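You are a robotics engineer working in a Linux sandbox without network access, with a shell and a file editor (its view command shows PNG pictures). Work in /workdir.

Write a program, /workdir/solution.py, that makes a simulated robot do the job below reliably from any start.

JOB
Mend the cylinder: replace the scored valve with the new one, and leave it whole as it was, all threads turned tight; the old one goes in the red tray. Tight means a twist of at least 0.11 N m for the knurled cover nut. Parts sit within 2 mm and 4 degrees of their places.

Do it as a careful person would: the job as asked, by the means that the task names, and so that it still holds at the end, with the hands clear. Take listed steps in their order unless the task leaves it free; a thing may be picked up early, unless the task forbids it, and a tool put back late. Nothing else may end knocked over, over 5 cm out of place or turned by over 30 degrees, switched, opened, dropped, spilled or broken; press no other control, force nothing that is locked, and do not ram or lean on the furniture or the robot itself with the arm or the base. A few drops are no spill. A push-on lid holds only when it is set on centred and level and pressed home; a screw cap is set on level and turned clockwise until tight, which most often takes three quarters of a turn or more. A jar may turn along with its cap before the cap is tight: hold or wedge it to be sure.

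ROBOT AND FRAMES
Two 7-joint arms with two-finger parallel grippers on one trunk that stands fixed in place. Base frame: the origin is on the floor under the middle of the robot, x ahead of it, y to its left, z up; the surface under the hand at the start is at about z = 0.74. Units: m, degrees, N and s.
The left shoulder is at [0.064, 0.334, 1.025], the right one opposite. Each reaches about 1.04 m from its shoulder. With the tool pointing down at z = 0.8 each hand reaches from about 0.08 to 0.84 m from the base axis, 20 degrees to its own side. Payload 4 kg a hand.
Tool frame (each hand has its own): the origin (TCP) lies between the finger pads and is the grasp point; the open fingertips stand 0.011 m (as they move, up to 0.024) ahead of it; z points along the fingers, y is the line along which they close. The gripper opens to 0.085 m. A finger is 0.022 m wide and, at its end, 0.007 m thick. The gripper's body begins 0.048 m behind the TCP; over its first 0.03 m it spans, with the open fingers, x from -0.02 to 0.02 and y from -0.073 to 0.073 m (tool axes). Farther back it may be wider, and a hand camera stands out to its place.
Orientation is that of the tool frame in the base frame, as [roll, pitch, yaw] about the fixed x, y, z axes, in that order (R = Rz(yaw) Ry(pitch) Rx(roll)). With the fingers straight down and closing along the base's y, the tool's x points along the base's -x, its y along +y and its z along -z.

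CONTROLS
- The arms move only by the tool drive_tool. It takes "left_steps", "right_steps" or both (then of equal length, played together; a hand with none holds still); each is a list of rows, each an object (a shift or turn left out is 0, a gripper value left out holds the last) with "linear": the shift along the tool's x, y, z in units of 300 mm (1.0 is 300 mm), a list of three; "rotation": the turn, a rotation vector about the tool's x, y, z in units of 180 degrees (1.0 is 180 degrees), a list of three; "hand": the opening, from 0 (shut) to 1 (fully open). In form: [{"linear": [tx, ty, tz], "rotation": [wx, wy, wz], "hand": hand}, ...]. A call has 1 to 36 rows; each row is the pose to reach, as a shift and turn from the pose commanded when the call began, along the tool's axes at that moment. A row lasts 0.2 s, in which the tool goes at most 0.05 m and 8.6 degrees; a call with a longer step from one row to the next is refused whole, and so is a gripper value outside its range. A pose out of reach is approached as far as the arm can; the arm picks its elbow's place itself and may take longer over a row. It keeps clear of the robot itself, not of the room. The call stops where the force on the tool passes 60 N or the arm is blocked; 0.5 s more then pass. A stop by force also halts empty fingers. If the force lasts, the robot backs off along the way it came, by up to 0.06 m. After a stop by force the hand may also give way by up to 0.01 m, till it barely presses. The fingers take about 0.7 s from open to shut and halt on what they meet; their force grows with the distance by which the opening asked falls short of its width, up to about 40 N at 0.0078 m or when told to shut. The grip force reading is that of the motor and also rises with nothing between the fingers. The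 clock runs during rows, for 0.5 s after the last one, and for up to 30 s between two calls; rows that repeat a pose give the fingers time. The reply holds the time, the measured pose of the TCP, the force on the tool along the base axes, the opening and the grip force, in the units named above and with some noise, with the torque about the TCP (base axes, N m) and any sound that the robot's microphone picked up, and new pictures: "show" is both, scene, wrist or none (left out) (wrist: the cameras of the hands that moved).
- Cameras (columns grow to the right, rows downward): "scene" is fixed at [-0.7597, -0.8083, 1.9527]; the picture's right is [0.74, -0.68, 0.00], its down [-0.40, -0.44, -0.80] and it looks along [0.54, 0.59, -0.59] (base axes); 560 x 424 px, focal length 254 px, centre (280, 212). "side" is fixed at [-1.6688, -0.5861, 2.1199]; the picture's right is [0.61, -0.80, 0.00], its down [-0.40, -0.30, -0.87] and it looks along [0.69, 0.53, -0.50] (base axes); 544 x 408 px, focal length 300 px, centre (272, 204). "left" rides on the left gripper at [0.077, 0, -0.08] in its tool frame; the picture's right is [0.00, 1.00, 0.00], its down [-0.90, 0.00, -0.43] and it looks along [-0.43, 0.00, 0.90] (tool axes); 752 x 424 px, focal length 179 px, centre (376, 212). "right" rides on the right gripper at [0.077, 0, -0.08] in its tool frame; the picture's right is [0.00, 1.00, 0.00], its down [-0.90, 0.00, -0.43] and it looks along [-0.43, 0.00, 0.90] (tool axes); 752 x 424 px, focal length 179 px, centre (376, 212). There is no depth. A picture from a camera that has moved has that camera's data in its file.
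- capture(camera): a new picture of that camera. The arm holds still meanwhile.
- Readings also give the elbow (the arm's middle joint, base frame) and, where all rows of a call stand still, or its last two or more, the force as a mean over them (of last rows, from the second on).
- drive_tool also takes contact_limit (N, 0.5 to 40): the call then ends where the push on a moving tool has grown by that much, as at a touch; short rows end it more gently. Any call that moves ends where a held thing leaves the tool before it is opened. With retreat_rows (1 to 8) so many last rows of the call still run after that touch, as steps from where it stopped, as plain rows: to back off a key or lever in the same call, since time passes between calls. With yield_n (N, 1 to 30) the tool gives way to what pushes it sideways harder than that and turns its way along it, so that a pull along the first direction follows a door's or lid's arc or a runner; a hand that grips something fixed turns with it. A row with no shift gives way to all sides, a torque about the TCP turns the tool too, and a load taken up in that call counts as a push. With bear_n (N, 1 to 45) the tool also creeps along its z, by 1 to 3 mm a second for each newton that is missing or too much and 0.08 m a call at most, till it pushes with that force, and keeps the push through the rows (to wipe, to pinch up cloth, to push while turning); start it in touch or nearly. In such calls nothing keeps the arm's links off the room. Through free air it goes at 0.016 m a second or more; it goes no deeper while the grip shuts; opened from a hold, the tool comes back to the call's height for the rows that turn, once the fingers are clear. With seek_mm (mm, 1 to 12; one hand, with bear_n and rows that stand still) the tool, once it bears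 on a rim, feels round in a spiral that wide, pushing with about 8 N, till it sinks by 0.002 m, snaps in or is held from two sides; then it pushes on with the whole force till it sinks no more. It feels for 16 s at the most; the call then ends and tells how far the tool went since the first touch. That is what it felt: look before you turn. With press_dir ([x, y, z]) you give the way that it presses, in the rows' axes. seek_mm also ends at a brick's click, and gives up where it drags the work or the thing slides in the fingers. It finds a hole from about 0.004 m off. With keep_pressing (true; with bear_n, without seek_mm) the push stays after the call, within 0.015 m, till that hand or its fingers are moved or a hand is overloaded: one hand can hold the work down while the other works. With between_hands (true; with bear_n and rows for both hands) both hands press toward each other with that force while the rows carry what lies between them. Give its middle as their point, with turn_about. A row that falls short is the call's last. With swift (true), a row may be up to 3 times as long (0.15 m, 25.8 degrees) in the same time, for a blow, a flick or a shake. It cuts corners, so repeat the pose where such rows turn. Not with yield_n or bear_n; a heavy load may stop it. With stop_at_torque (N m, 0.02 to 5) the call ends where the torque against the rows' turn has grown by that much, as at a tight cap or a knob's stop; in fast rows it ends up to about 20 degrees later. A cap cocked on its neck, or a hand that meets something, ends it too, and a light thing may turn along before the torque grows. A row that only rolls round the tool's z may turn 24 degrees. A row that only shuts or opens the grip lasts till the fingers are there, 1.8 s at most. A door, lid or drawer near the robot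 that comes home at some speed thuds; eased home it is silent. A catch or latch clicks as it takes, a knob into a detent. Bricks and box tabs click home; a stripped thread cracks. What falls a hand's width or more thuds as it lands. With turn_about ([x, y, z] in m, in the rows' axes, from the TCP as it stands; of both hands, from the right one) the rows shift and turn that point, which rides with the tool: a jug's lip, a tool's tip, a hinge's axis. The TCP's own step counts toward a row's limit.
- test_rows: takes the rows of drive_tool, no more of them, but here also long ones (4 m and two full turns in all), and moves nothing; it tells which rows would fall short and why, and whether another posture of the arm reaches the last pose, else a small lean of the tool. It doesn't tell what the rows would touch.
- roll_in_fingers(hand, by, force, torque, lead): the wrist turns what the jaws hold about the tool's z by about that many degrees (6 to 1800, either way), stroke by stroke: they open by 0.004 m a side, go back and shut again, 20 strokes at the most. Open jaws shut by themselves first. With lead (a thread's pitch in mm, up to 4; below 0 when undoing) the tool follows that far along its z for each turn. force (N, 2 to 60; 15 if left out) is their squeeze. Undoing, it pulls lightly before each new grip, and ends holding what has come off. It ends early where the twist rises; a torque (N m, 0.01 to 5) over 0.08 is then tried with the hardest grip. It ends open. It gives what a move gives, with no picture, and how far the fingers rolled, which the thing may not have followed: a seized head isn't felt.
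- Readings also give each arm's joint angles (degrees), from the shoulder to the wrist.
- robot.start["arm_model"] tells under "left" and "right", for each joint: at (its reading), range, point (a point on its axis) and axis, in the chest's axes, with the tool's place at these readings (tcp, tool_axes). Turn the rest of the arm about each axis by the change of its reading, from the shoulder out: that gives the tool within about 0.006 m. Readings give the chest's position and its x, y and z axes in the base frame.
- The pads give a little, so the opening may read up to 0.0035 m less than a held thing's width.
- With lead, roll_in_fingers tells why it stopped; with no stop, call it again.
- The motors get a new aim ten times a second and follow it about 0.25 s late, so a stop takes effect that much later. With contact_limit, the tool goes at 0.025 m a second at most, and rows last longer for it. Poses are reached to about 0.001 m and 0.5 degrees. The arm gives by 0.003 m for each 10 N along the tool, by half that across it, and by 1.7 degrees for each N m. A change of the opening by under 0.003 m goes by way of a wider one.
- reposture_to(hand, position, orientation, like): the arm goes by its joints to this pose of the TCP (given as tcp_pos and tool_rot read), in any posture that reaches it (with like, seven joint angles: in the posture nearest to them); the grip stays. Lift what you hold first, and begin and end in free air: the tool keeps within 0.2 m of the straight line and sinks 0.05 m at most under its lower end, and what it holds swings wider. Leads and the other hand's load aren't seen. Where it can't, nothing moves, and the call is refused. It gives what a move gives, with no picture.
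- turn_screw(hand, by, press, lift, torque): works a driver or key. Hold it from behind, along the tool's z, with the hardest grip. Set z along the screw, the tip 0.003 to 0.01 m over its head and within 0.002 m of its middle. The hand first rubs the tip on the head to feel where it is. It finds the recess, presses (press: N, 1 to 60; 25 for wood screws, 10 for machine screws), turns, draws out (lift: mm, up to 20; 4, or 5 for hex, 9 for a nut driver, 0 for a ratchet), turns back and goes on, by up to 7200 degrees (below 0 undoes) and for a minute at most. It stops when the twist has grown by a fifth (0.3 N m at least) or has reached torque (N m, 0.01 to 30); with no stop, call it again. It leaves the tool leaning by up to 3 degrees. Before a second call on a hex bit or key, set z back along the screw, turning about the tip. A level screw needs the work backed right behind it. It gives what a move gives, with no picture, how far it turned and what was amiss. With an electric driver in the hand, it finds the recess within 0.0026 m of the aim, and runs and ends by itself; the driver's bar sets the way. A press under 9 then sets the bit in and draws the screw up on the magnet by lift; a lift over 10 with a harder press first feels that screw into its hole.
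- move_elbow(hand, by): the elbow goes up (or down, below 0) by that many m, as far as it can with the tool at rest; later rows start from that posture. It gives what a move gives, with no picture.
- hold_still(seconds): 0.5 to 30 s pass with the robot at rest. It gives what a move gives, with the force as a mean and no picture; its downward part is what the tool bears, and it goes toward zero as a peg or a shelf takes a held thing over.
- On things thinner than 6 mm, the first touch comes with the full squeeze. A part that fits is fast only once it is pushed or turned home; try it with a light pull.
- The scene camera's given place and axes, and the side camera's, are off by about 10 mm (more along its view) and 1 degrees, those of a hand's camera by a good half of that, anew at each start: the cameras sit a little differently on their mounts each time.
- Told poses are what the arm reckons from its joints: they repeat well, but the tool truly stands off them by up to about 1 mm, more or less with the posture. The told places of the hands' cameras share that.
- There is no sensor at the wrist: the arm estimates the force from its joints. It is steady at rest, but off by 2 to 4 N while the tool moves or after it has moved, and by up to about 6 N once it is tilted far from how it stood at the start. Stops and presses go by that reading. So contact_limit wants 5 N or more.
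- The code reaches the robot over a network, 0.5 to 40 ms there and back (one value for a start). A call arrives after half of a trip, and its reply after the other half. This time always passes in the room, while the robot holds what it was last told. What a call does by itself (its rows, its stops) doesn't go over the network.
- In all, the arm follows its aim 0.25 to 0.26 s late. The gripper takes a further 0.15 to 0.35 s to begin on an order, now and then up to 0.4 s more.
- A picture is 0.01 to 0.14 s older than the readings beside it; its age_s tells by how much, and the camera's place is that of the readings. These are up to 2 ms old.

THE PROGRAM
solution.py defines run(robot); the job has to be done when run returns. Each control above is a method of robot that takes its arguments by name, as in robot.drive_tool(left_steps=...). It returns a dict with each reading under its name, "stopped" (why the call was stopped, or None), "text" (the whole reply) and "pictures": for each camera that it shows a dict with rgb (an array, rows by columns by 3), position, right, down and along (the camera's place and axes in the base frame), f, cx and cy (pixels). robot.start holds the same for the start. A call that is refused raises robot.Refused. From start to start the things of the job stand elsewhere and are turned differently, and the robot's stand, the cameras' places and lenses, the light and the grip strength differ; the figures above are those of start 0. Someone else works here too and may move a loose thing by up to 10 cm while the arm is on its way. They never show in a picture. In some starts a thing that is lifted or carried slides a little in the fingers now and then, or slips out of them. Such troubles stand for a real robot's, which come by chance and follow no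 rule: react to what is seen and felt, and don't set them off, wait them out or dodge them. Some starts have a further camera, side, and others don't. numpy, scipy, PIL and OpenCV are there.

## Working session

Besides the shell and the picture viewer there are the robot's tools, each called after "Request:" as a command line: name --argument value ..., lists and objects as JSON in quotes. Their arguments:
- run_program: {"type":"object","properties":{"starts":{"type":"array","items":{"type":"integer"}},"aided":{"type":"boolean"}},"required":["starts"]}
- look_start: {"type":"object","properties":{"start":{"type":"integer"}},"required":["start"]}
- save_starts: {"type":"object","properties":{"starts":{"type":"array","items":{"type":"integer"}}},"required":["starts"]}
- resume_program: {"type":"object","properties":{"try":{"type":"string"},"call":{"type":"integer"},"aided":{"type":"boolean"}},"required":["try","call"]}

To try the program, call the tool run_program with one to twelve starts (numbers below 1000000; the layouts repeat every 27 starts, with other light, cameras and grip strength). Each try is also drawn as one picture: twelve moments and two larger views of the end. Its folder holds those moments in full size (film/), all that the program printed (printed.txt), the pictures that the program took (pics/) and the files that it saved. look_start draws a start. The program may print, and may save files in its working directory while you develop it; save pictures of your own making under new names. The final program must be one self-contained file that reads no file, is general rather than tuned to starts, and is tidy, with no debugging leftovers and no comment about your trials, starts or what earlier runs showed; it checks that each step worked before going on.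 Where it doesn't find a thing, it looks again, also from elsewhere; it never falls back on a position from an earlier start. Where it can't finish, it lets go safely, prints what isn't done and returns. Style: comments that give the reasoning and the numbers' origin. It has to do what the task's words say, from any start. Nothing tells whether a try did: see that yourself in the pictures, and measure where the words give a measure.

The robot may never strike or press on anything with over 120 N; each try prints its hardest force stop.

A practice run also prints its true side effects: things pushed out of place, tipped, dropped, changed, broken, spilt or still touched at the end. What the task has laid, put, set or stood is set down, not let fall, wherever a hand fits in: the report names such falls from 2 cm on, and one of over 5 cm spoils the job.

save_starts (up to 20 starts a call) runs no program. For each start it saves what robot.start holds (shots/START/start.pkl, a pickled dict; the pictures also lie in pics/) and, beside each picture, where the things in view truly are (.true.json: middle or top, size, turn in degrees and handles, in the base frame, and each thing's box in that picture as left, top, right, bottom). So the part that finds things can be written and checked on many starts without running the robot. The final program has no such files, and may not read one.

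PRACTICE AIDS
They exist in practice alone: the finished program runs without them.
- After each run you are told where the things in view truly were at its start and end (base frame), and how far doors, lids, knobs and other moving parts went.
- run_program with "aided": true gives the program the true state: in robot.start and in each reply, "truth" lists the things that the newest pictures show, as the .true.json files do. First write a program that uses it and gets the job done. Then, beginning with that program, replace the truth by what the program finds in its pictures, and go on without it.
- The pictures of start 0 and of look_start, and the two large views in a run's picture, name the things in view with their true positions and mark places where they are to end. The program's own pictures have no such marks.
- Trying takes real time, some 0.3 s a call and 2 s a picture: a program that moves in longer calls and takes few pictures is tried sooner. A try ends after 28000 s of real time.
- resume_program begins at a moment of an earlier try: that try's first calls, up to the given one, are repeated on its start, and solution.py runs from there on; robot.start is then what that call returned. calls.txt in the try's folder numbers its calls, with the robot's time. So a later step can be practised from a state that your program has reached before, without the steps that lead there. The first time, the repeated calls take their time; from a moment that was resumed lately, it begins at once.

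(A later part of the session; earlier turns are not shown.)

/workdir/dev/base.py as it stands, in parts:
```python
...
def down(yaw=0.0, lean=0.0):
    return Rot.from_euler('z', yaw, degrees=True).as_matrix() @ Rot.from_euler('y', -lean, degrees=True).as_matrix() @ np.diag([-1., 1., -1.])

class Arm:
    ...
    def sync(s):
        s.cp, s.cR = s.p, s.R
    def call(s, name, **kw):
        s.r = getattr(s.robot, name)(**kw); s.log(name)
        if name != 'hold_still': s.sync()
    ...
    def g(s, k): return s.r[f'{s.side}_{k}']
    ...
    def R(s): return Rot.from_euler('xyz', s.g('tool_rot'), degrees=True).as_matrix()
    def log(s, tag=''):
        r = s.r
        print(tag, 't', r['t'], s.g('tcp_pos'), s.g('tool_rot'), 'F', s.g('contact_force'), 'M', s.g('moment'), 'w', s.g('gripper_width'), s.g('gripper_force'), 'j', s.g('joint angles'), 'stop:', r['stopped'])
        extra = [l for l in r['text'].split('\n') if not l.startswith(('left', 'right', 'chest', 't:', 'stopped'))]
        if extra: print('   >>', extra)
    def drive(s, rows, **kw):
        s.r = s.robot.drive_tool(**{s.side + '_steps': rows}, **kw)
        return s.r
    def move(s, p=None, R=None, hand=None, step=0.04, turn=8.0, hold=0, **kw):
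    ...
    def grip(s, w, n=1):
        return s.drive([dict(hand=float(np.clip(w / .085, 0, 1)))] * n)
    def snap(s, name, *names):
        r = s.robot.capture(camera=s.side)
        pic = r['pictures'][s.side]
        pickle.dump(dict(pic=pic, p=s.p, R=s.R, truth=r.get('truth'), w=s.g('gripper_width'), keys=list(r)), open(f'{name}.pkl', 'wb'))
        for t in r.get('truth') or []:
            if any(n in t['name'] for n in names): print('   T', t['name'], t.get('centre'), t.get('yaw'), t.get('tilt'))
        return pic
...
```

View /workdir/pics/c.png

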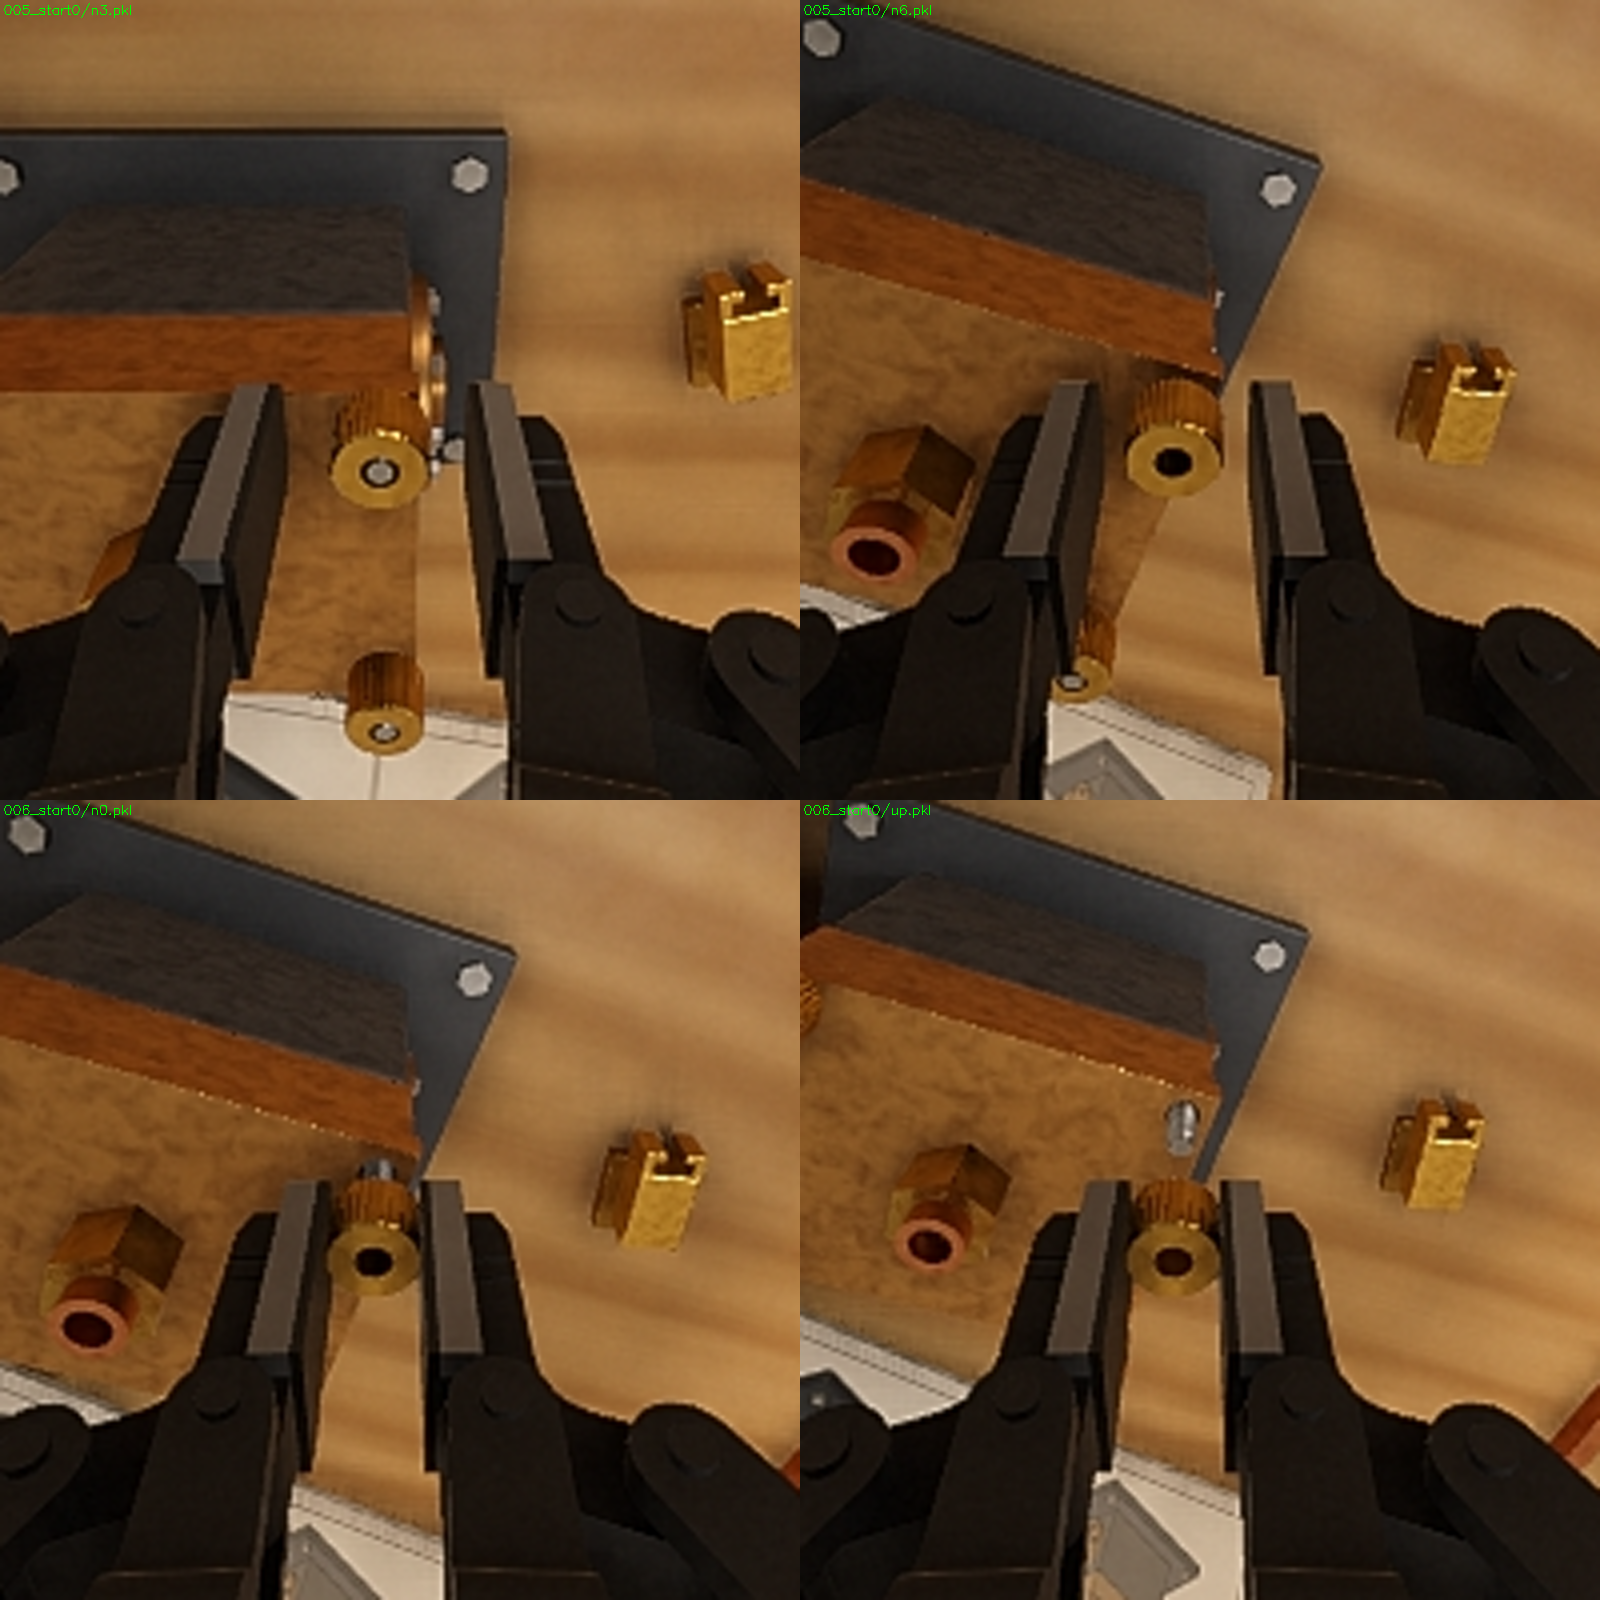

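```bash
cd /workdir; cat >> dev/base.py <<'EOF'
    def roll(s, deg, dz=0, **kw):
        n = int(np.ceil(abs(deg) / 23.9))
        s.drive([dict(linear=[0, 0, dz * k / n / .3], rotation=[0, 0, deg * k / n / 180]) for k in range(1, n + 1)], **kw)
        s.cp = s.cp + s.cR[:, 2] * dz
        s.cR = s.cR @ Rot.from_euler('z', deg, degrees=True).as_matrix()
        if s.r['stopped'] or 'bear_n' in kw: s.sync()
EOF
cat > dev/e3.py <<'EOF'
import time
def run(robot):
    a = Arm(robot)
    a.call('hold_still', seconds=.5); a.sync()
    a.move([.5168,-.4284,.881], down(19,0)); a.log()
    a.drive([{}]*8, bear_n=5); a.log('bear'); a.sync(); a.snap('b','nut')
    for i in range(3):
        try:
            a.roll(300, .00083, stop_at_torque=.15)
        except robot.Refused as e:
            print('refused', e); a.roll(170, .0005)
        a.log('fw'); a.snap('b','nut')
        a.grip(.024); a.log('open')
        a.roll(-300); a.log('back')
        a.grip(.012); a.log('shut')
    for i in range(4):
        a.call('roll_in_fingers', hand='right', by=1800, force=15, lead=1.0, torque=.15); a.snap(f'n{i}', 'nut')
        if a.r['stopped']: break
EOF
cat dev/base.py dev/e3.py > solution.py
```

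```text
(no output)
```

Request:
resume_program --try "006_start0" --call 18 --aided true

```text
start 0: the program ran to its end; ended at 336 s after 23 calls; force stops 0; side effects: none; picture: runs/007_start0/film.png
truly, at the start (base frame, m): new valve middle [0.555, -0.319, 0.75], turned -166.0 degrees; steam chest cover middle [0.55, -0.47, 0.847], turned -90.0 degrees; knurled cover nut middle [0.517, -0.428, 0.846], turned -90.0 degrees; knurled cover nut middle [0.584, -0.428, 0.846], turned -90.0 degrees; knurled cover nut middle [0.517, -0.511, 0.846], turned -90.0 degrees; knurled cover nut middle [0.584, -0.511, 0.846], turned -90.0 degrees; worn tray top [0.521, -0.608, 0.744], turned 180.0 degrees; red tray middle [0.521, -0.608, 0.751], turned 180.0 degrees; ashpan middle [0.531, -0.104, 0.766], turned -90.0 degrees
truly, at the end (base frame, m): new valve middle [0.555, -0.319, 0.75], turned -166.0 degrees; steam chest cover middle [0.55, -0.47, 0.847], turned -90.0 degrees; knurled cover nut middle [0.517, -0.428, 0.846], turned -98.0 degrees; knurled cover nut middle [0.584, -0.428, 0.846], turned -90.0 degrees; knurled cover nut middle [0.517, -0.511, 0.846], turned -90.0 degrees; knurled cover nut middle [0.584, -0.511, 0.846], turned -90.0 degrees; worn tray top [0.521, -0.608, 0.744], turned 180.0 degrees; red tray middle [0.521, -0.608, 0.751], turned 180.0 degrees; steam chest leaflet middle [0.824, -0.522, 0.873], turned -105.0 degrees; ashpan middle [0.531, -0.104, 0.766], turned -90.0 degrees; copper fire ring middle [0.683, -0.1, 0.752], turned -90.0 degrees
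84, -0.428, 0.846] -90.0 0
   T knurled cover nut [0.517, -0.511, 0.846] -90.0 0
   T knurled cover nut [0.584, -0.511, 0.846] -90.0 0
open t 223.2 [0.5168, -0.4285, 0.8698] [-180.0, 0.1, -101.0] F [-0.1, -1.7, -0.4] M [0.28, -0.25, 0.03] w 0.0245 0.0 j [28.7, 51.3, 73.5, 98.9, -52.1, 71.7, -42.9] stop: None
back t 227.6 [0.5168, -0.4281, 0.8699] [179.7, 0.1, -160.9] F [0.5, -0.7, 0.9] M [0.25, -0.14, 0.05] w 0.0245 0.1 j [-52.3, 70.0, -91.8, 95.6, 69.7, 89.5, 155.5] stop: None
shut t 228.7 [0.5165, -0.4281, 0.8696] [179.8, 0.0, -160.9] F [0.8, -0.2, 1.0] M [0.15, -0.09, -0.03] w 0.016 15.1 j [-52.2, 69.9, -91.7, 95.6, 69.7, 89.5, 155.5] stop: None
fw t 235.9 [0.5168, -0.4279, 0.8683] [180.0, 0.0, -100.9] F [-0.6, -0.7, 0.4] M [0.12, -0.03, -0.13] w 0.015 12.4 j [28.7, 51.3, 73.4, 99.1, -52.1, 71.4, -42.8] stop: None
   T knurled cover nut [0.517, -0.428, 0.849] 103.0 0
   T knurled cover nut [0.584, -0.428, 0.846] -90.0 0
   T knurled cover nut [0.517, -0.511, 0.846] -90.0 0
   T knurled cover nut [0.584, -0.511, 0.846] -90.0 0
open t 237.8 [0.5167, -0.428, 0.8693] [180.0, 0.0, -100.9] F [0.4, -0.9, 1.1] M [0.1, -0.02, -0.09] w 0.0245 0.1 j [28.7, 51.3, 73.4, 99.0, -52.0, 71.5, -42.9] stop: None
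back t 242.2 [0.5172, -0.4281, 0.8693] [179.7, 0.1, -160.7] F [-1.2, -0.2, 1.1] M [0.17, -0.4, 0.09] w 0.0245 0.1 j [-52.2, 71.2, -93.1, 95.6, 70.7, 90.9, 155.2] stop: None
shut t 243.4 [0.5168, -0.4277, 0.8689] [180.0, 0.4, -160.6] F [2.0, 1.8, 0.6] M [0.25, -0.13, 0.08] w 0.016 14.8 j [-52.4, 71.0, -93.1, 96.2, 71.0, 90.4, 154.9] stop: None
roll_in_fingers t 307.9 [0.5166, -0.428, 0.865] [179.8, 0.6, -111.5] F [0.2, -0.6, 0.5] M [0.02, -0.11, -0.07] w 0.0245 0.1 j [1.4, 33.7, 21.3, 98.2, -15.8, 51.2, -84.8] stop: None
   >> ['fingers rolled: 1030.0', 'strokes: 6']
   T knurled cover nut [0.517, -0.428, 0.847] 148.0 0
   T knurled cover nut [0.584, -0.428, 0.846] -90.0 0
   T knurled cover nut [0.517, -0.511, 0.846] -90.0 0
   T knurled cover nut [0.584, -0.511, 0.846] -90.0 0
roll_in_fingers t 336.2 [0.5166, -0.4279, 0.8646] [-180.0, 0.4, -120.2] F [-0.4, -0.4, 0.6] M [-0.04, -0.17, -0.02] w 0.0241 0.0 j [5.0, 34.3, 26.6, 98.5, -19.3, 51.7, -90.5] stop: the twist at the wrist rose to the torque asked for
   >> ['fingers rolled: 240.0', 'strokes: 4']
   T knurled cover nut [0.517, -0.428, 0.846] -98.0 0
   T knurled cover nut [0.584, -0.428, 0.846] -90.0 0
   T knurled cover nut [0.517, -0.511, 0.846] -90.0 0
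   T knurled cover nut [0.584, -0.511, 0.846] -90.0 0
```

```bash
cd /workdir; R=$(ls -d runs/* | tail -1); echo $R; grep -v "0.584, \|-0.511, " $R/printed.txt | cut -c1-330
```

```text
runs/007_start0
hold_still t 202.4 [0.5173, -0.4278, 0.8975] [-179.9, 0.4, -160.9] F [0.4, 0.5, -0.2] M [-0.08, -0.15, 0.14] w 0.0156 39.8 j [-49.5, 48.4, -67.1, 94.2, 47.2, 69.9, 171.0] stop: None
 t 203.2 [0.5163, -0.428, 0.8811] [-180.0, 0.3, -160.9] F [-0.4, -0.7, 0.9] M [0.08, -0.17, 0.06] w 0.0156 39.8 j [-49.1, 49.5, -65.9, 95.4, 48.4, 68.0, 170.1] stop: None
bear t 205.3 [0.5168, -0.4278, 0.8727] [179.9, 0.4, -160.9] F [1.4, 0.5, 3.6] M [0.21, -0.14, 0.08] w 0.0156 39.6 j [-48.9, 50.1, -65.4, 96.0, 49.1, 66.9, 169.6] stop: None
   T knurled cover nut [0.517, -0.428, 0.852] -80.0 0
fw t 209.9 [0.5165, -0.4279, 0.8714] [-179.8, 0.1, -100.9] F [-0.6, 0.4, 2.5] M [0.02, -0.11, 0.09] w 0.0156 39.7 j [28.9, 51.1, 73.9, 99.2, -52.2, 71.7, -42.7] stop: None
   T knurled cover nut [0.517, -0.428, 0.851] -25.0 0
open t 210.9 [0.5165, -0.4283, 0.8701] [-179.8, 0.1, -100.8] F [0.8, -0.3, 0.2] M [0.04, 0.05, 0.03] w 0.0245 0.1 j [28.9, 51.2, 73.8, 99.2, -52.3, 71.5, -42.6] stop: None
back t 215.3 [0.5171, -0.4282, 0.8705] [179.7, 0.2, -160.8] F [0.6, 0.0, 0.1] M [0.14, -0.18, -0.04] w 0.0245 0.0 j [-52.4, 69.8, -91.6, 95.6, 69.5, 89.3, 155.8] stop: None
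shut t 216.7 [0.5166, -0.4277, 0.8703] [180.0, 0.4, -160.8] F [0.3, 0.4, 0.6] M [0.05, -0.25, 0.03] w 0.016 15.2 j [-52.4, 69.6, -91.6, 96.0, 69.7, 89.0, 155.4] stop: None
fw t 222.0 [0.5167, -0.4277, 0.8692] [-180.0, 0.2, -100.9] F [0.2, -0.2, -0.2] M [0.29, -0.2, 0.06] w 0.015 11.4 j [28.7, 51.3, 73.5, 99.1, -52.3, 71.6, -42.7] stop: None
   T knurled cover nut [0.517, -0.428, 0.85] 57.0 0
open t 223.2 [0.5168, -0.4285, 0.8698] [-180.0, 0.1, -101.0] F [-0.1, -1.7, -0.4] M [0.28, -0.25, 0.03] w 0.0245 0.0 j [28.7, 51.3, 73.5, 98.9, -52.1, 71.7, -42.9] stop: None
back t 227.6 [0.5168, -0.4281, 0.8699] [179.7, 0.1, -160.9] F [0.5, -0.7, 0.9] M [0.25, -0.14, 0.05] w 0.0245 0.1 j [-52.3, 70.0, -91.8, 95.6, 69.7, 89.5, 155.5] stop: None
shut t 228.7 [0.5165, -0.4281, 0.8696] [179.8, 0.0, -160.9] F [0.8, -0.2, 1.0] M [0.15, -0.09, -0.03] w 0.016 15.1 j [-52.2, 69.9, -91.7, 95.6, 69.7, 89.5, 155.5] stop: None
fw t 235.9 [0.5168, -0.4279, 0.8683] [180.0, 0.0, -100.9] F [-0.6, -0.7, 0.4] M [0.12, -0.03, -0.13] w 0.015 12.4 j [28.7, 51.3, 73.4, 99.1, -52.1, 71.4, -42.8] stop: None
   T knurled cover nut [0.517, -0.428, 0.849] 103.0 0
open t 237.8 [0.5167, -0.428, 0.8693] [180.0, 0.0, -100.9] F [0.4, -0.9, 1.1] M [0.1, -0.02, -0.09] w 0.0245 0.1 j [28.7, 51.3, 73.4, 99.0, -52.0, 71.5, -42.9] stop: None
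back t 242.2 [0.5172, -0.4281, 0.8693] [179.7, 0.1, -160.7] F [-1.2, -0.2, 1.1] M [0.17, -0.4, 0.09] w 0.0245 0.1 j [-52.2, 71.2, -93.1, 95.6, 70.7, 90.9, 155.2] stop: None
shut t 243.4 [0.5168, -0.4277, 0.8689] [180.0, 0.4, -160.6] F [2.0, 1.8, 0.6] M [0.25, -0.13, 0.08] w 0.016 14.8 j [-52.4, 71.0, -93.1, 96.2, 71.0, 90.4, 154.9] stop: None
roll_in_fingers t 307.9 [0.5166, -0.428, 0.865] [179.8, 0.6, -111.5] F [0.2, -0.6, 0.5] M [0.02, -0.11, -0.07] w 0.0245 0.1 j [1.4, 33.7, 21.3, 98.2, -15.8, 51.2, -84.8] stop: None
   >> ['fingers rolled: 1030.0', 'strokes: 6']
   T knurled cover nut [0.517, -0.428, 0.847] 148.0 0
roll_in_fingers t 336.2 [0.5166, -0.4279, 0.8646] [-180.0, 0.4, -120.2] F [-0.4, -0.4, 0.6] M [-0.04, -0.17, -0.02] w 0.0241 0.0 j [5.0, 34.3, 26.6, 98.5, -19.3, 51.7, -90.5] stop: the twist at the wrist rose to the torque asked for
   >> ['fingers rolled: 240.0', 'strokes: 4']
   T knurled cover nut [0.517, -0.428, 0.846] -98.0 0
```

```bash
cd /workdir; python3 -c "
import json,glob
for s in range(40):
    for f in glob.glob(f'shots/{s}/pics/*.true.json'):
        for t in json.load(open(f))['things']:
            if 'leaflet' in t['name'] or (s==13 and 'nut' not in t['name']): print(s,t['name'],t.get('centre'),t['size'],t['yaw'])
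"; cat > dev/e4.py <<'EOF'
def yaw_of(R): return np.degrees(np.arctan2(-R[1,0], -R[0,0]))
def turn_to(a, yaw, p):
    y0 = yaw_of(a.R); j = a.g('joint angles')[6]
    y0 += 360 * np.round((173 + j - y0) / 360)
    a.move(a.cp, down(y0))
    if abs(yaw - y0) > 1: a.roll(-(yaw - y0))
    a.move(p, down(yaw)); a.log('turned')
def run(robot):
    a = Arm(robot)
    L = Arm(robot, 'left')
    C = np.array([.55, -.47])
    a.move([*C, .93], down(0))
    for y in (0, 60, 120, 180, 240, 300):
        turn_to(a, y, [*C, .89]); a.call('hold_still', seconds=.5); a.snap(f'cal{y}')
    turn_to(a, 180, [*C, .95])
    L.move([.50,-.27,1.05], down(-60, 50)); L.log(); L.snap('L1')
    turn_to(a, 270, [*C, .95]); L.snap('L2')
    L.move([.40,.25,1.10], down(0)); L.log()
    for i, (sx, sy) in enumerate([(-1, 1), (1, -1), (1, 1), (-1, -1)]):
        nut = C + [.0335 * sx, .0415 * sy]
        a.grip(.028)
        turn_to(a, 90, [*nut, .90])
        a.move([*nut, .8655], down(90), step=.005, contact_limit=10); a.log(); a.snap(f'at{i}')
        for k in range(6):
            a.grip(.010); a.roll(-270, -.00075); a.log('fw'); a.grip(.025); a.roll(270)
        a.snap(f'mid{i}', 'nut')
        for k in range(6):
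            a.call('roll_in_fingers', hand='right', by=-1800, force=25, lead=-1.0)
            if a.r['stopped']: break
        a.move([*a.cp[:2], .90]); turn_to(a, 180, [*nut, .90]); a.snap(f'held{i}', 'nut')
        spot = [.36, -.60 + .06 * i]
        a.move([*spot, .90]); a.move([*spot, .775]); a.drive([{}]*6, bear_n=4); a.log('set'); a.sync()
        a.grip(.03); a.move([*spot, .80]); a.snap(f'put{i}', 'nut'); a.move([*spot, .90])
    a.grip(.04); turn_to(a, 180, [*C, .90]); a.snap('cov0')
    a.move([*C, .865], step=.005, contact_limit=10); a.grip(0); a.log('grip'); a.snap('cov1', 'chest cover')
    a.move([*C, .895], step=.004, contact_limit=15); a.log(); a.snap('cov2', 'chest cover')
    spot = [.38, -.28]
    a.move([*spot, .90]); a.move([*spot, .78]); a.drive([{}]*6, bear_n=4); a.log('set'); a.sync()
    a.grip(.04); a.move([*spot, .81]); a.snap('cov3', 'chest cover'); a.move([*spot, .90])
    a.grip(.085)
    for y in (180, 270, 90):
        turn_to(a, y, [*C, .89]); a.move([*C, .875]); a.snap(f'in{y}', 'valve')
        a.move(np.array([*C, .875]) - down(y)[:, 0] * .06); a.snap(f'in{y}b')
        a.move([*C, .89])
    print(robot.capture(camera='right')['truth'])
EOF
cat dev/base.py dev/e4.py > solution.py
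```

```text
1 steam chest leaflet [0.81, -0.527, 0.873] [0.42, 0.193, 0.265] -86.0
1 steam chest leaflet [0.81, -0.527, 0.873] [0.42, 0.193, 0.265] -86.0
1 steam chest leaflet [0.81, -0.527, 0.873] [0.42, 0.193, 0.265] -86.0
1 steam chest leaflet [0.81, -0.527, 0.873] [0.42, 0.193, 0.265] -86.0
2 steam chest leaflet [0.813, -0.507, 0.873] [0.42, 0.193, 0.265] -74.0
2 steam chest leaflet [0.813, -0.507, 0.873] [0.42, 0.193, 0.265] -74.0
2 steam chest leaflet [0.813, -0.507, 0.873] [0.42, 0.193, 0.265] -74.0
2 steam chest leaflet [0.813, -0.507, 0.873] [0.42, 0.193, 0.265] -74.0
3 steam chest leaflet [0.806, -0.523, 0.873] [0.42, 0.193, 0.265] -74.0
3 grate leaflet [0.885, 0.1, 0.873] [0.42, 0.193, 0.265] -90.0
3 steam chest leaflet [0.806, -0.523, 0.873] [0.42, 0.193, 0.265] -74.0
3 grate leaflet [0.885, 0.1, 0.873] [0.42, 0.193, 0.265] -90.0
3 steam chest leaflet [0.806, -0.523, 0.873] [0.42, 0.193, 0.265] -74.0
3 grate leaflet [0.885, 0.1, 0.873] [0.42, 0.193, 0.265] -90.0
3 steam chest leaflet [0.806, -0.523, 0.873] [0.42, 0.193, 0.265] -74.0
3 grate leaflet [0.885, 0.1, 0.873] [0.42, 0.193, 0.265] -90.0
6 steam chest leaflet [0.848, -0.452, 0.873] [0.42, 0.193, 0.265] -86.0
6 steam chest leaflet [0.848, -0.452, 0.873] [0.42, 0.193, 0.265] -86.0
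6 steam chest leaflet [0.848, -0.452, 0.873] [0.42, 0.193, 0.265] -86.0
7 grate leaflet [0.885, 0.1, 0.873] [0.42, 0.193, 0.265] -90.0
7 grate leaflet [0.885, 0.1, 0.873] [0.42, 0.193, 0.265] -90.0
7 grate leaflet [0.885, 0.1, 0.873] [0.42, 0.193, 0.265] -90.0
7 grate leaflet [0.885, 0.1, 0.873] [0.42, 0.193, 0.265] -90.0
12 steam chest leaflet [0.81, -0.486, 0.873] [0.42, 0.193, 0.265] -86.0
12 steam chest leaflet [0.81, -0.486, 0.873] [0.42, 0.193, 0.265] -86.0
12 steam chest leaflet [0.81, -0.486, 0.873] [0.42, 0.193, 0.265] -86.0
12 steam chest leaflet [0.81, -0.486, 0.873] [0.42, 0.193, 0.265] -86.0
13 new valve [0.419, -0.428, 0.75] [0.043, 0.03, 0.02] -7.0
13 steam chest cover [0.55, -0.47, 0.847] [0.096, 0.08, 0.026] -90.0
13 worn tray None [0.114, 0.094] -90.0
13 ashpan [0.531, -0.104, 0.766] [0.158, 0.122, 0.052] -90.0
13 steel fire arch [0.666, 0.078, 0.763] [0.048, 0.122, 0.046] 0.0
13 copper fire ring [0.683, -0.1, 0.752] [0.166, 0.122, 0.024] -90.0
13 damper [0.661, 0.171, 0.754] [0.021, 0.058, 0.028] -90.0
13 grate leaflet [0.885, 0.1, 0.873] [0.42, 0.193, 0.265] -90.0
13 firebar [0.54, 0.3, 0.761] [0.136, 0.006, 0.028] -90.0
13 firebar [0.562, 0.3, 0.761] [0.136, 0.006, 0.028] -90.0
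13 firebar [0.518, 0.3, 0.761] [0.136, 0.006, 0.028] -90.0
13 red tray [0.545, -0.645, 0.751] [0.12, 0.1, 0.022] -90.0
13 new valve [0.419, -0.428, 0.75] [0.043, 0.03, 0.02] -7.0
13 steam chest cover [0.55, -0.47, 0.847] [0.096, 0.08, 0.026] -90.0
13 worn tray None [0.114, 0.094] -90.0
13 ashpan [0.531, -0.104, 0.766] [0.158, 0.122, 0.052] -90.0
13 steel fire arch [0.666, 0.078, 0.763] [0.048, 0.122, 0.046] 0.0
13 copper fire ring [0.683, -0.1, 0.752] [0.166, 0.122, 0.024] -90.0
13 damper [0.661, 0.171, 0.754] [0.021, 0.058, 0.028] -90.0
13 grate leaflet [0.885, 0.1, 0.873] [0.42, 0.193, 0.265] -90.0
13 firebar [0.54, 0.3, 0.761] [0.136, 0.006, 0.028] -90.0
13 firebar [0.562, 0.3, 0.761] [0.136, 0.006, 0.028] -90.0
13 firebar [0.518, 0.3, 0.761] [0.136, 0.006, 0.028] -90.0
13 red tray [0.545, -0.645, 0.751] [0.12, 0.1, 0.022] -90.0
13 new valve [0.419, -0.428, 0.75] [0.043, 0.03, 0.02] -7.0
13 steam chest cover [0.55, -0.47, 0.847] [0.096, 0.08, 0.026] -90.0
13 worn tray None [0.114, 0.094] -90.0
13 ashpan [0.531, -0.104, 0.766] [0.158, 0.122, 0.052] -90.0
13 steel fire arch [0.666, 0.078, 0.763] [0.048, 0.122, 0.046] 0.0
13 copper fire ring [0.683, -0.1, 0.752] [0.166, 0.122, 0.024] -90.0
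13 damper [0.661, 0.171, 0.754] [0.021, 0.058, 0.028] -90.0
13 grate leaflet [0.885, 0.1, 0.873] [0.42, 0.193, 0.265] -90.0
13 firebar [0.54, 0.3, 0.761] [0.136, 0.006, 0.028] -90.0
13 firebar [0.562, 0.3, 0.761] [0.136, 0.006, 0.028] -90.0
13 firebar [0.518, 0.3, 0.761] [0.136, 0.006, 0.028] -90.0
13 red tray [0.545, -0.645, 0.751] [0.12, 0.1, 0.022] -90.0
13 new valve [0.419, -0.428, 0.75] [0.043, 0.03, 0.02] -7.0
13 steam chest cover [0.55, -0.47, 0.847] [0.096, 0.08, 0.026] -90.0
13 worn tray None [0.114, 0.094] -90.0
13 ashpan [0.531, -0.104, 0.766] [0.158, 0.122, 0.052] -90.0
13 steel fire arch [0.666, 0.078, 0.763] [0.048, 0.122, 0.046] 0.0
13 copper fire ring [0.683, -0.1, 0.752] [0.166, 0.122, 0.024] -90.0
13 damper [0.661, 0.171, 0.754] [0.021, 0.058, 0.028] -90.0
13 grate leaflet [0.885, 0.1, 0.873] [0.42, 0.193, 0.265] -90.0
13 firebar [0.54, 0.3, 0.761] [0.136, 0.006, 0.028] -90.0
13 firebar [0.562, 0.3, 0.761] [0.136, 0.006, 0.028] -90.0
13 firebar [0.518, 0.3, 0.761] [0.136, 0.006, 0.028] -90.0
13 red tray [0.545, -0.645, 0.751] [0.12, 0.1, 0.022] -90.0
21 steam chest leaflet [0.763, -0.604, 0.873] [0.42, 0.193, 0.265] -85.0
21 steam chest leaflet [0.763, -0.604, 0.873] [0.42, 0.193, 0.265] -85.0
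21 steam chest leaflet [0.763, -0.604, 0.873] [0.42, 0.193, 0.265] -85.0
23 grate leaflet [0.885, 0.1, 0.873] [0.42, 0.193, 0.265] -90.0
23 grate leaflet [0.885, 0.1, 0.873] [0.42, 0.193, 0.265] -90.0
23 grate leaflet [0.885, 0.1, 0.873] [0.42, 0.193, 0.265] -90.0
23 grate leaflet [0.885, 0.1, 0.873] [0.42, 0.193, 0.265] -90.0
25 steam chest leaflet [0.776, -0.531, 0.873] [0.42, 0.193, 0.265] -93.0
25 steam chest leaflet [0.776, -0.531, 0.873] [0.42, 0.193, 0.265] -93.0
25 steam chest leaflet [0.776, -0.531, 0.873] [0.42, 0.193, 0.265] -93.0
25 steam chest leaflet [0.776, -0.531, 0.873] [0.42, 0.193, 0.265] -93.0
30 steam chest leaflet [0.805, -0.523, 0.873] [0.42, 0.193, 0.265] -74.0
30 grate leaflet [0.885, 0.1, 0.873] [0.42, 0.193, 0.265] -90.0
30 steam chest leaflet [0.805, -0.523, 0.873] [0.42, 0.193, 0.265] -74.0
30 grate leaflet [0.885, 0.1, 0.873] [0.42, 0.193, 0.265] -90.0
30 steam chest leaflet [0.805, -0.523, 0.873] [0.42, 0.193, 0.265] -74.0
30 grate leaflet [0.885, 0.1, 0.873] [0.42, 0.193, 0.265] -90.0
30 steam chest leaflet [0.805, -0.523, 0.873] [0.42, 0.193, 0.265] -74.0
30 grate leaflet [0.885, 0.1, 0.873] [0.42, 0.193, 0.265] -90.0
39 steam chest leaflet [0.81, -0.486, 0.873] [0.42, 0.193, 0.265] -86.0
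39 steam chest leaflet [0.81, -0.486, 0.873] [0.42, 0.193, 0.265] -86.0
39 steam chest leaflet [0.81, -0.486, 0.873] [0.42, 0.193, 0.265] -86.0
39 steam chest leaflet [0.81, -0.486, 0.873] [0.42, 0.193, 0.265] -86.0
```

Request:
run_program --starts '[0,27]' --aided true

```text
start 0: the program ran to its end; ended at 621 s after 257 calls; force stops 0; side effects: none; picture: runs/008_start0/film.png
truly, at the start (base frame, m): new valve middle [0.555, -0.319, 0.75], turned -166.0 degrees; steam chest cover middle [0.55, -0.47, 0.847], turned -90.0 degrees; knurled cover nut middle [0.517, -0.428, 0.846], turned -90.0 degrees; knurled cover nut middle [0.584, -0.428, 0.846], turned -90.0 degrees; knurled cover nut middle [0.517, -0.511, 0.846], turned -90.0 degrees; knurled cover nut middle [0.584, -0.511, 0.846], turned -90.0 degrees; worn tray top [0.521, -0.608, 0.744], turned 180.0 degrees; red tray middle [0.521, -0.608, 0.751], turned 180.0 degrees; ashpan middle [0.531, -0.104, 0.766], turned -90.0 degrees
truly, at the end (base frame, m): new valve middle [0.555, -0.319, 0.75], turned -166.0 degrees; steam chest cover middle [0.38, -0.28, 0.753], turned -90.0 degrees; knurled cover nut middle [0.361, -0.601, 0.746], turned 159.0 degrees; knurled cover nut middle [0.36, -0.481, 0.746], turned 158.0 degrees; knurled cover nut middle [0.359, -0.422, 0.746], turned 157.0 degrees; knurled cover nut middle [0.36, -0.54, 0.746], turned 158.0 degrees; scored valve middle [0.55, -0.475, 0.822], turned -90.0 degrees; worn tray top [0.521, -0.608, 0.744], turned 180.0 degrees; red tray middle [0.521, -0.608, 0.751], turned 180.0 degrees; steam chest leaflet middle [0.824, -0.522, 0.873], turned -105.0 degrees; firebar middle [0.474, 0.3, 0.761], turned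 -90.0 degrees; firebar rest middle [0.551, 0.3, 0.752], turned -90.0 degrees; ashpan middle [0.531, -0.104, 0.766], turned -90.0 degrees; copper fire ring middle [0.683, -0.1, 0.752], turned -90.0 degrees
t 609.4 [0.5492, -0.4711, 0.8904] [179.9, 0.2, 89.8] F [0.9, -0.4, 0.5] M [0.25, -0.12, -0.07] w 0.0853 0.1 j [-16.5, 35.3, -0.5, 87.1, 0.5, 57.5, 105.6] stop: None
   T new valve [0.555, -0.319, 0.75] -166.0 0
   T scored valve [0.55, -0.475, 0.822] -90.0 0
turned t 618.4 [0.5488, -0.471, 0.8906] [-180.0, 0.0, -90.2] F [0.1, -0.6, 0.4] M [0.12, -0.24, 0.19] w 0.0853 0.0 j [19.7, 49.9, 67.5, 88.6, -47.3, 74.0, -35.8] stop: None
   T new valve [0.555, -0.319, 0.75] -166.0 0
   T scored valve [0.55, -0.475, 0.822] -90.0 0
[{'name': 'new valve', 'centre': [0.555, -0.319, 0.75], 'size': [0.043, 0.03, 0.02], 'yaw': -166.0, 'tilt': 0, 'foot_top_z': [0.74, 0.76]}, {'name': 'steam chest cover', 'centre': [0.38, -0.28, 0.753], 'size': [0.096, 0.08, 0.026], 'yaw': -90.0, 'tilt': 0, 'foot_top_z': [0.74, 0.766]}, {'name': 'knurled cover nut', 'centre': [0.361, -0.601, 0.746], 'size': [0.016, 0.016, 0.012], 'yaw': 159.0, 'tilt': 0, 'foot_top_z': [0.74, 0.752]}, {'name': 'knurled cover nut', 'centre': [0.36, -0.481, 0.746], 'size': [0.016, 0.016, 0.012], 'yaw': 158.0, 'tilt': 0, 'foot_top_z': [0.74, 0.752]}, {'name': 'knurled cover nut', 'centre': [0.359, -0.422, 0.746], 'size': [0.016, 0.016, 0.012], 'yaw': 157.0, 'tilt': 0, 'foot_top_z': [0.74, 0.752]}, {'name': 'knurled cover nut', 'centre': [0.36, -0.54, 0.746], 'size': [0.016, 0.016, 0.012], 'yaw': 158.0, 'tilt': 0, 'foot_top_z': [0.74, 0.752]}, {'name': 'scored valve', 'centre': [0.55, -0.475, 0.822], 'size': [0.043, 0.03, 0.02], 'yaw': -90.0, 'tilt': 0, 'foot_top_z': [0.812, 0.832]}, {'name': 'worn tray', 'top': [0.521, -0.608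, 0.744], 'size': [0.114, 0.094], 'yaw': 180.0}, {'name': 'red tray', 'centre': [0.521, -0.608, 0.751], 'size': [0.12, 0.1, 0.022], 'yaw': 180.0, 'tilt': 0, 'foot_top_z': [0.74, 0.762]}, {'name': 'steam chest leaflet', 'centre': [0.824, -0.522, 0.873], 'size': [0.42, 0.193, 0.265], 'yaw': -105.0, 'tilt': 0, 'foot_top_z': [0.74, 1.005]}, {'name': 'firebar', 'centre': [0.474, 0.3, 0.761], 'size': [0.136, 0.006, 0.028], 'yaw': -90.0, 'tilt': 0, 'foot_top_z': [0.747, 0.775]}, {'name': 'firebar rest', 'centre': [0.551, 0.3, 0.752], 'size': [0.124, 0.18, 0.024], 'yaw': -90.0, 'tilt': 0, 'foot_top_z': [0.74, 0.764]}, {'name': 'ashpan', 'centre': [0.531, -0.104, 0.766], 'size': [0.158, 0.122, 0.052], 'yaw': -90.0, 'tilt': 0, 'foot_top_z': [0.74, 0.792]}, {'name': 'copper fire ring', 'centre': [0.683, -0.1, 0.752], 'size': [0.166, 0.122, 0.024], 'yaw': -90.0, 'tilt': 0, 'foot_top_z': [0.74, 0.764]}]

start 27: the program ran to its end; ended at 602 s after 257 calls; force stops 0; side effects: none; picture: runs/008_start27/film.png
truly, at the start (base frame, m): new valve middle [0.555, -0.319, 0.75], turned -166.0 degrees; steam chest cover middle [0.55, -0.47, 0.847], turned -90.0 degrees; knurled cover nut middle [0.516, -0.428, 0.846], turned -90.0 degrees; knurled cover nut middle [0.583, -0.429, 0.846], turned -90.0 degrees; knurled cover nut middle [0.517, -0.511, 0.846], turned -90.0 degrees; knurled cover nut middle [0.584, -0.512, 0.846], turned -90.0 degrees; worn tray top [0.521, -0.608, 0.744], turned 180.0 degrees; ashpan middle [0.531, -0.104, 0.766], turned -90.0 degrees; red tray middle [0.521, -0.608, 0.751], turned 180.0 degrees
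truly, at the end (base frame, m): new valve middle [0.555, -0.319, 0.75], turned -166.0 degrees; steam chest cover middle [0.38, -0.28, 0.753], turned -90.0 degrees; knurled cover nut middle [0.36, -0.6, 0.746], turned 158.0 degrees; knurled cover nut middle [0.36, -0.48, 0.746], turned 158.0 degrees; knurled cover nut middle [0.361, -0.42, 0.746], turned 158.0 degrees; knurled cover nut middle [0.361, -0.54, 0.746], turned 158.0 degrees; scored valve middle [0.55, -0.476, 0.822], turned -90.0 degrees; worn tray top [0.521, -0.608, 0.744], turned 180.0 degrees; red tray middle [0.521, -0.608, 0.751], turned 180.0 degrees; steam chest leaflet middle [0.824, -0.522, 0.873], turned -105.0 degrees; firebar middle [0.474, 0.3, 0.761], turned -90.0 degrees; firebar middle [0.496, 0.3, 0.761], turned -90.0 degrees; firebar rest middle [0.551, 0.3, 0.752], turned -90.0 degrees; ashpan middle [0.531, -0.104, 0.766], turned -90.0 degrees; copper fire ring middle [0.683, -0.1, 0.752], turned -90.0 degrees
, 0.9, 57.7, 105.2] stop: None
   T new valve [0.555, -0.319, 0.75] -166.0 0
   T scored valve [0.55, -0.476, 0.822] -90.0 0
turned t 599.1 [0.5497, -0.4701, 0.8903] [180.0, 0.1, -89.8] F [0.5, -0.3, 0.8] M [0.0, -0.29, -0.04] w 0.0851 0.0 j [19.6, 49.9, 67.3, 88.5, -47.4, 74.0, -35.6] stop: None
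   T new valve [0.555, -0.319, 0.75] -166.0 0
   T scored valve [0.55, -0.476, 0.822] -90.0 0
[{'name': 'new valve', 'centre': [0.555, -0.319, 0.75], 'size': [0.043, 0.03, 0.02], 'yaw': -166.0, 'tilt': 0, 'foot_top_z': [0.74, 0.76]}, {'name': 'steam chest cover', 'centre': [0.38, -0.28, 0.753], 'size': [0.096, 0.08, 0.026], 'yaw': -90.0, 'tilt': 0, 'foot_top_z': [0.74, 0.766]}, {'name': 'knurled cover nut', 'centre': [0.36, -0.6, 0.746], 'size': [0.016, 0.016, 0.012], 'yaw': 158.0, 'tilt': 0, 'foot_top_z': [0.74, 0.752]}, {'name': 'knurled cover nut', 'centre': [0.36, -0.48, 0.746], 'size': [0.016, 0.016, 0.012], 'yaw': 158.0, 'tilt': 0, 'foot_top_z': [0.74, 0.752]}, {'name': 'knurled cover nut', 'centre': [0.361, -0.42, 0.746], 'size': [0.016, 0.016, 0.012], 'yaw': 158.0, 'tilt': 0, 'foot_top_z': [0.74, 0.752]}, {'name': 'knurled cover nut', 'centre': [0.361, -0.54, 0.746], 'size': [0.016, 0.016, 0.012], 'yaw': 158.0, 'tilt': 0, 'foot_top_z': [0.74, 0.752]}, {'name': 'scored valve', 'centre': [0.55, -0.476, 0.822], 'size': [0.043, 0.03, 0.02], 'yaw': -90.0, 'tilt': 0, 'foot_top_z': [0.812, 0.832]}, {'name': 'worn tray', 'top': [0.521, -0.608, 0.744], 'size': [0.114, 0.094], 'yaw': 180.0}, {'name': 'red tray', 'centre': [0.521, -0.608, 0.751], 'size': [0.12, 0.1, 0.022], 'yaw': 180.0, 'tilt': 0, 'foot_top_z': [0.74, 0.762]}, {'name': 'steam chest leaflet', 'centre': [0.824, -0.522, 0.873], 'size': [0.42, 0.193, 0.265], 'yaw': -105.0, 'tilt': 0, 'foot_top_z': [0.74, 1.005]}, {'name': 'firebar', 'centre': [0.474, 0.3, 0.761], 'size': [0.136, 0.006, 0.028], 'yaw': -90.0, 'tilt': 0, 'foot_top_z': [0.747, 0.775]}, {'name': 'firebar', 'centre': [0.496, 0.3, 0.761], 'size': [0.136, 0.006, 0.028], 'yaw': -90.0, 'tilt': 0, 'foot_top_z': [0.747, 0.775]}, {'name': 'firebar rest', 'centre':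 [0.551, 0.3, 0.752], 'size': [0.124, 0.18, 0.024], 'yaw': -90.0, 'tilt': 0, 'foot_top_z': [0.74, 0.764]}, {'name': 'ashpan', 'centre': [0.531, -0.104, 0.766], 'size': [0.158, 0.122, 0.052], 'yaw': -90.0, 'tilt': 0, 'foot_top_z': [0.74, 0.792]}, {'name': 'copper fire ring', 'centre': [0.683, -0.1, 0.752], 'size': [0.166, 0.122, 0.024], 'yaw': -90.0, 'tilt': 0, 'foot_top_z': [0.74, 0.764]}]
```

```bash
cd /workdir; ls runs
```

```text
003_start0
004_start0
005_start0
006_start0
007_start0
008_start0
008_start27
```

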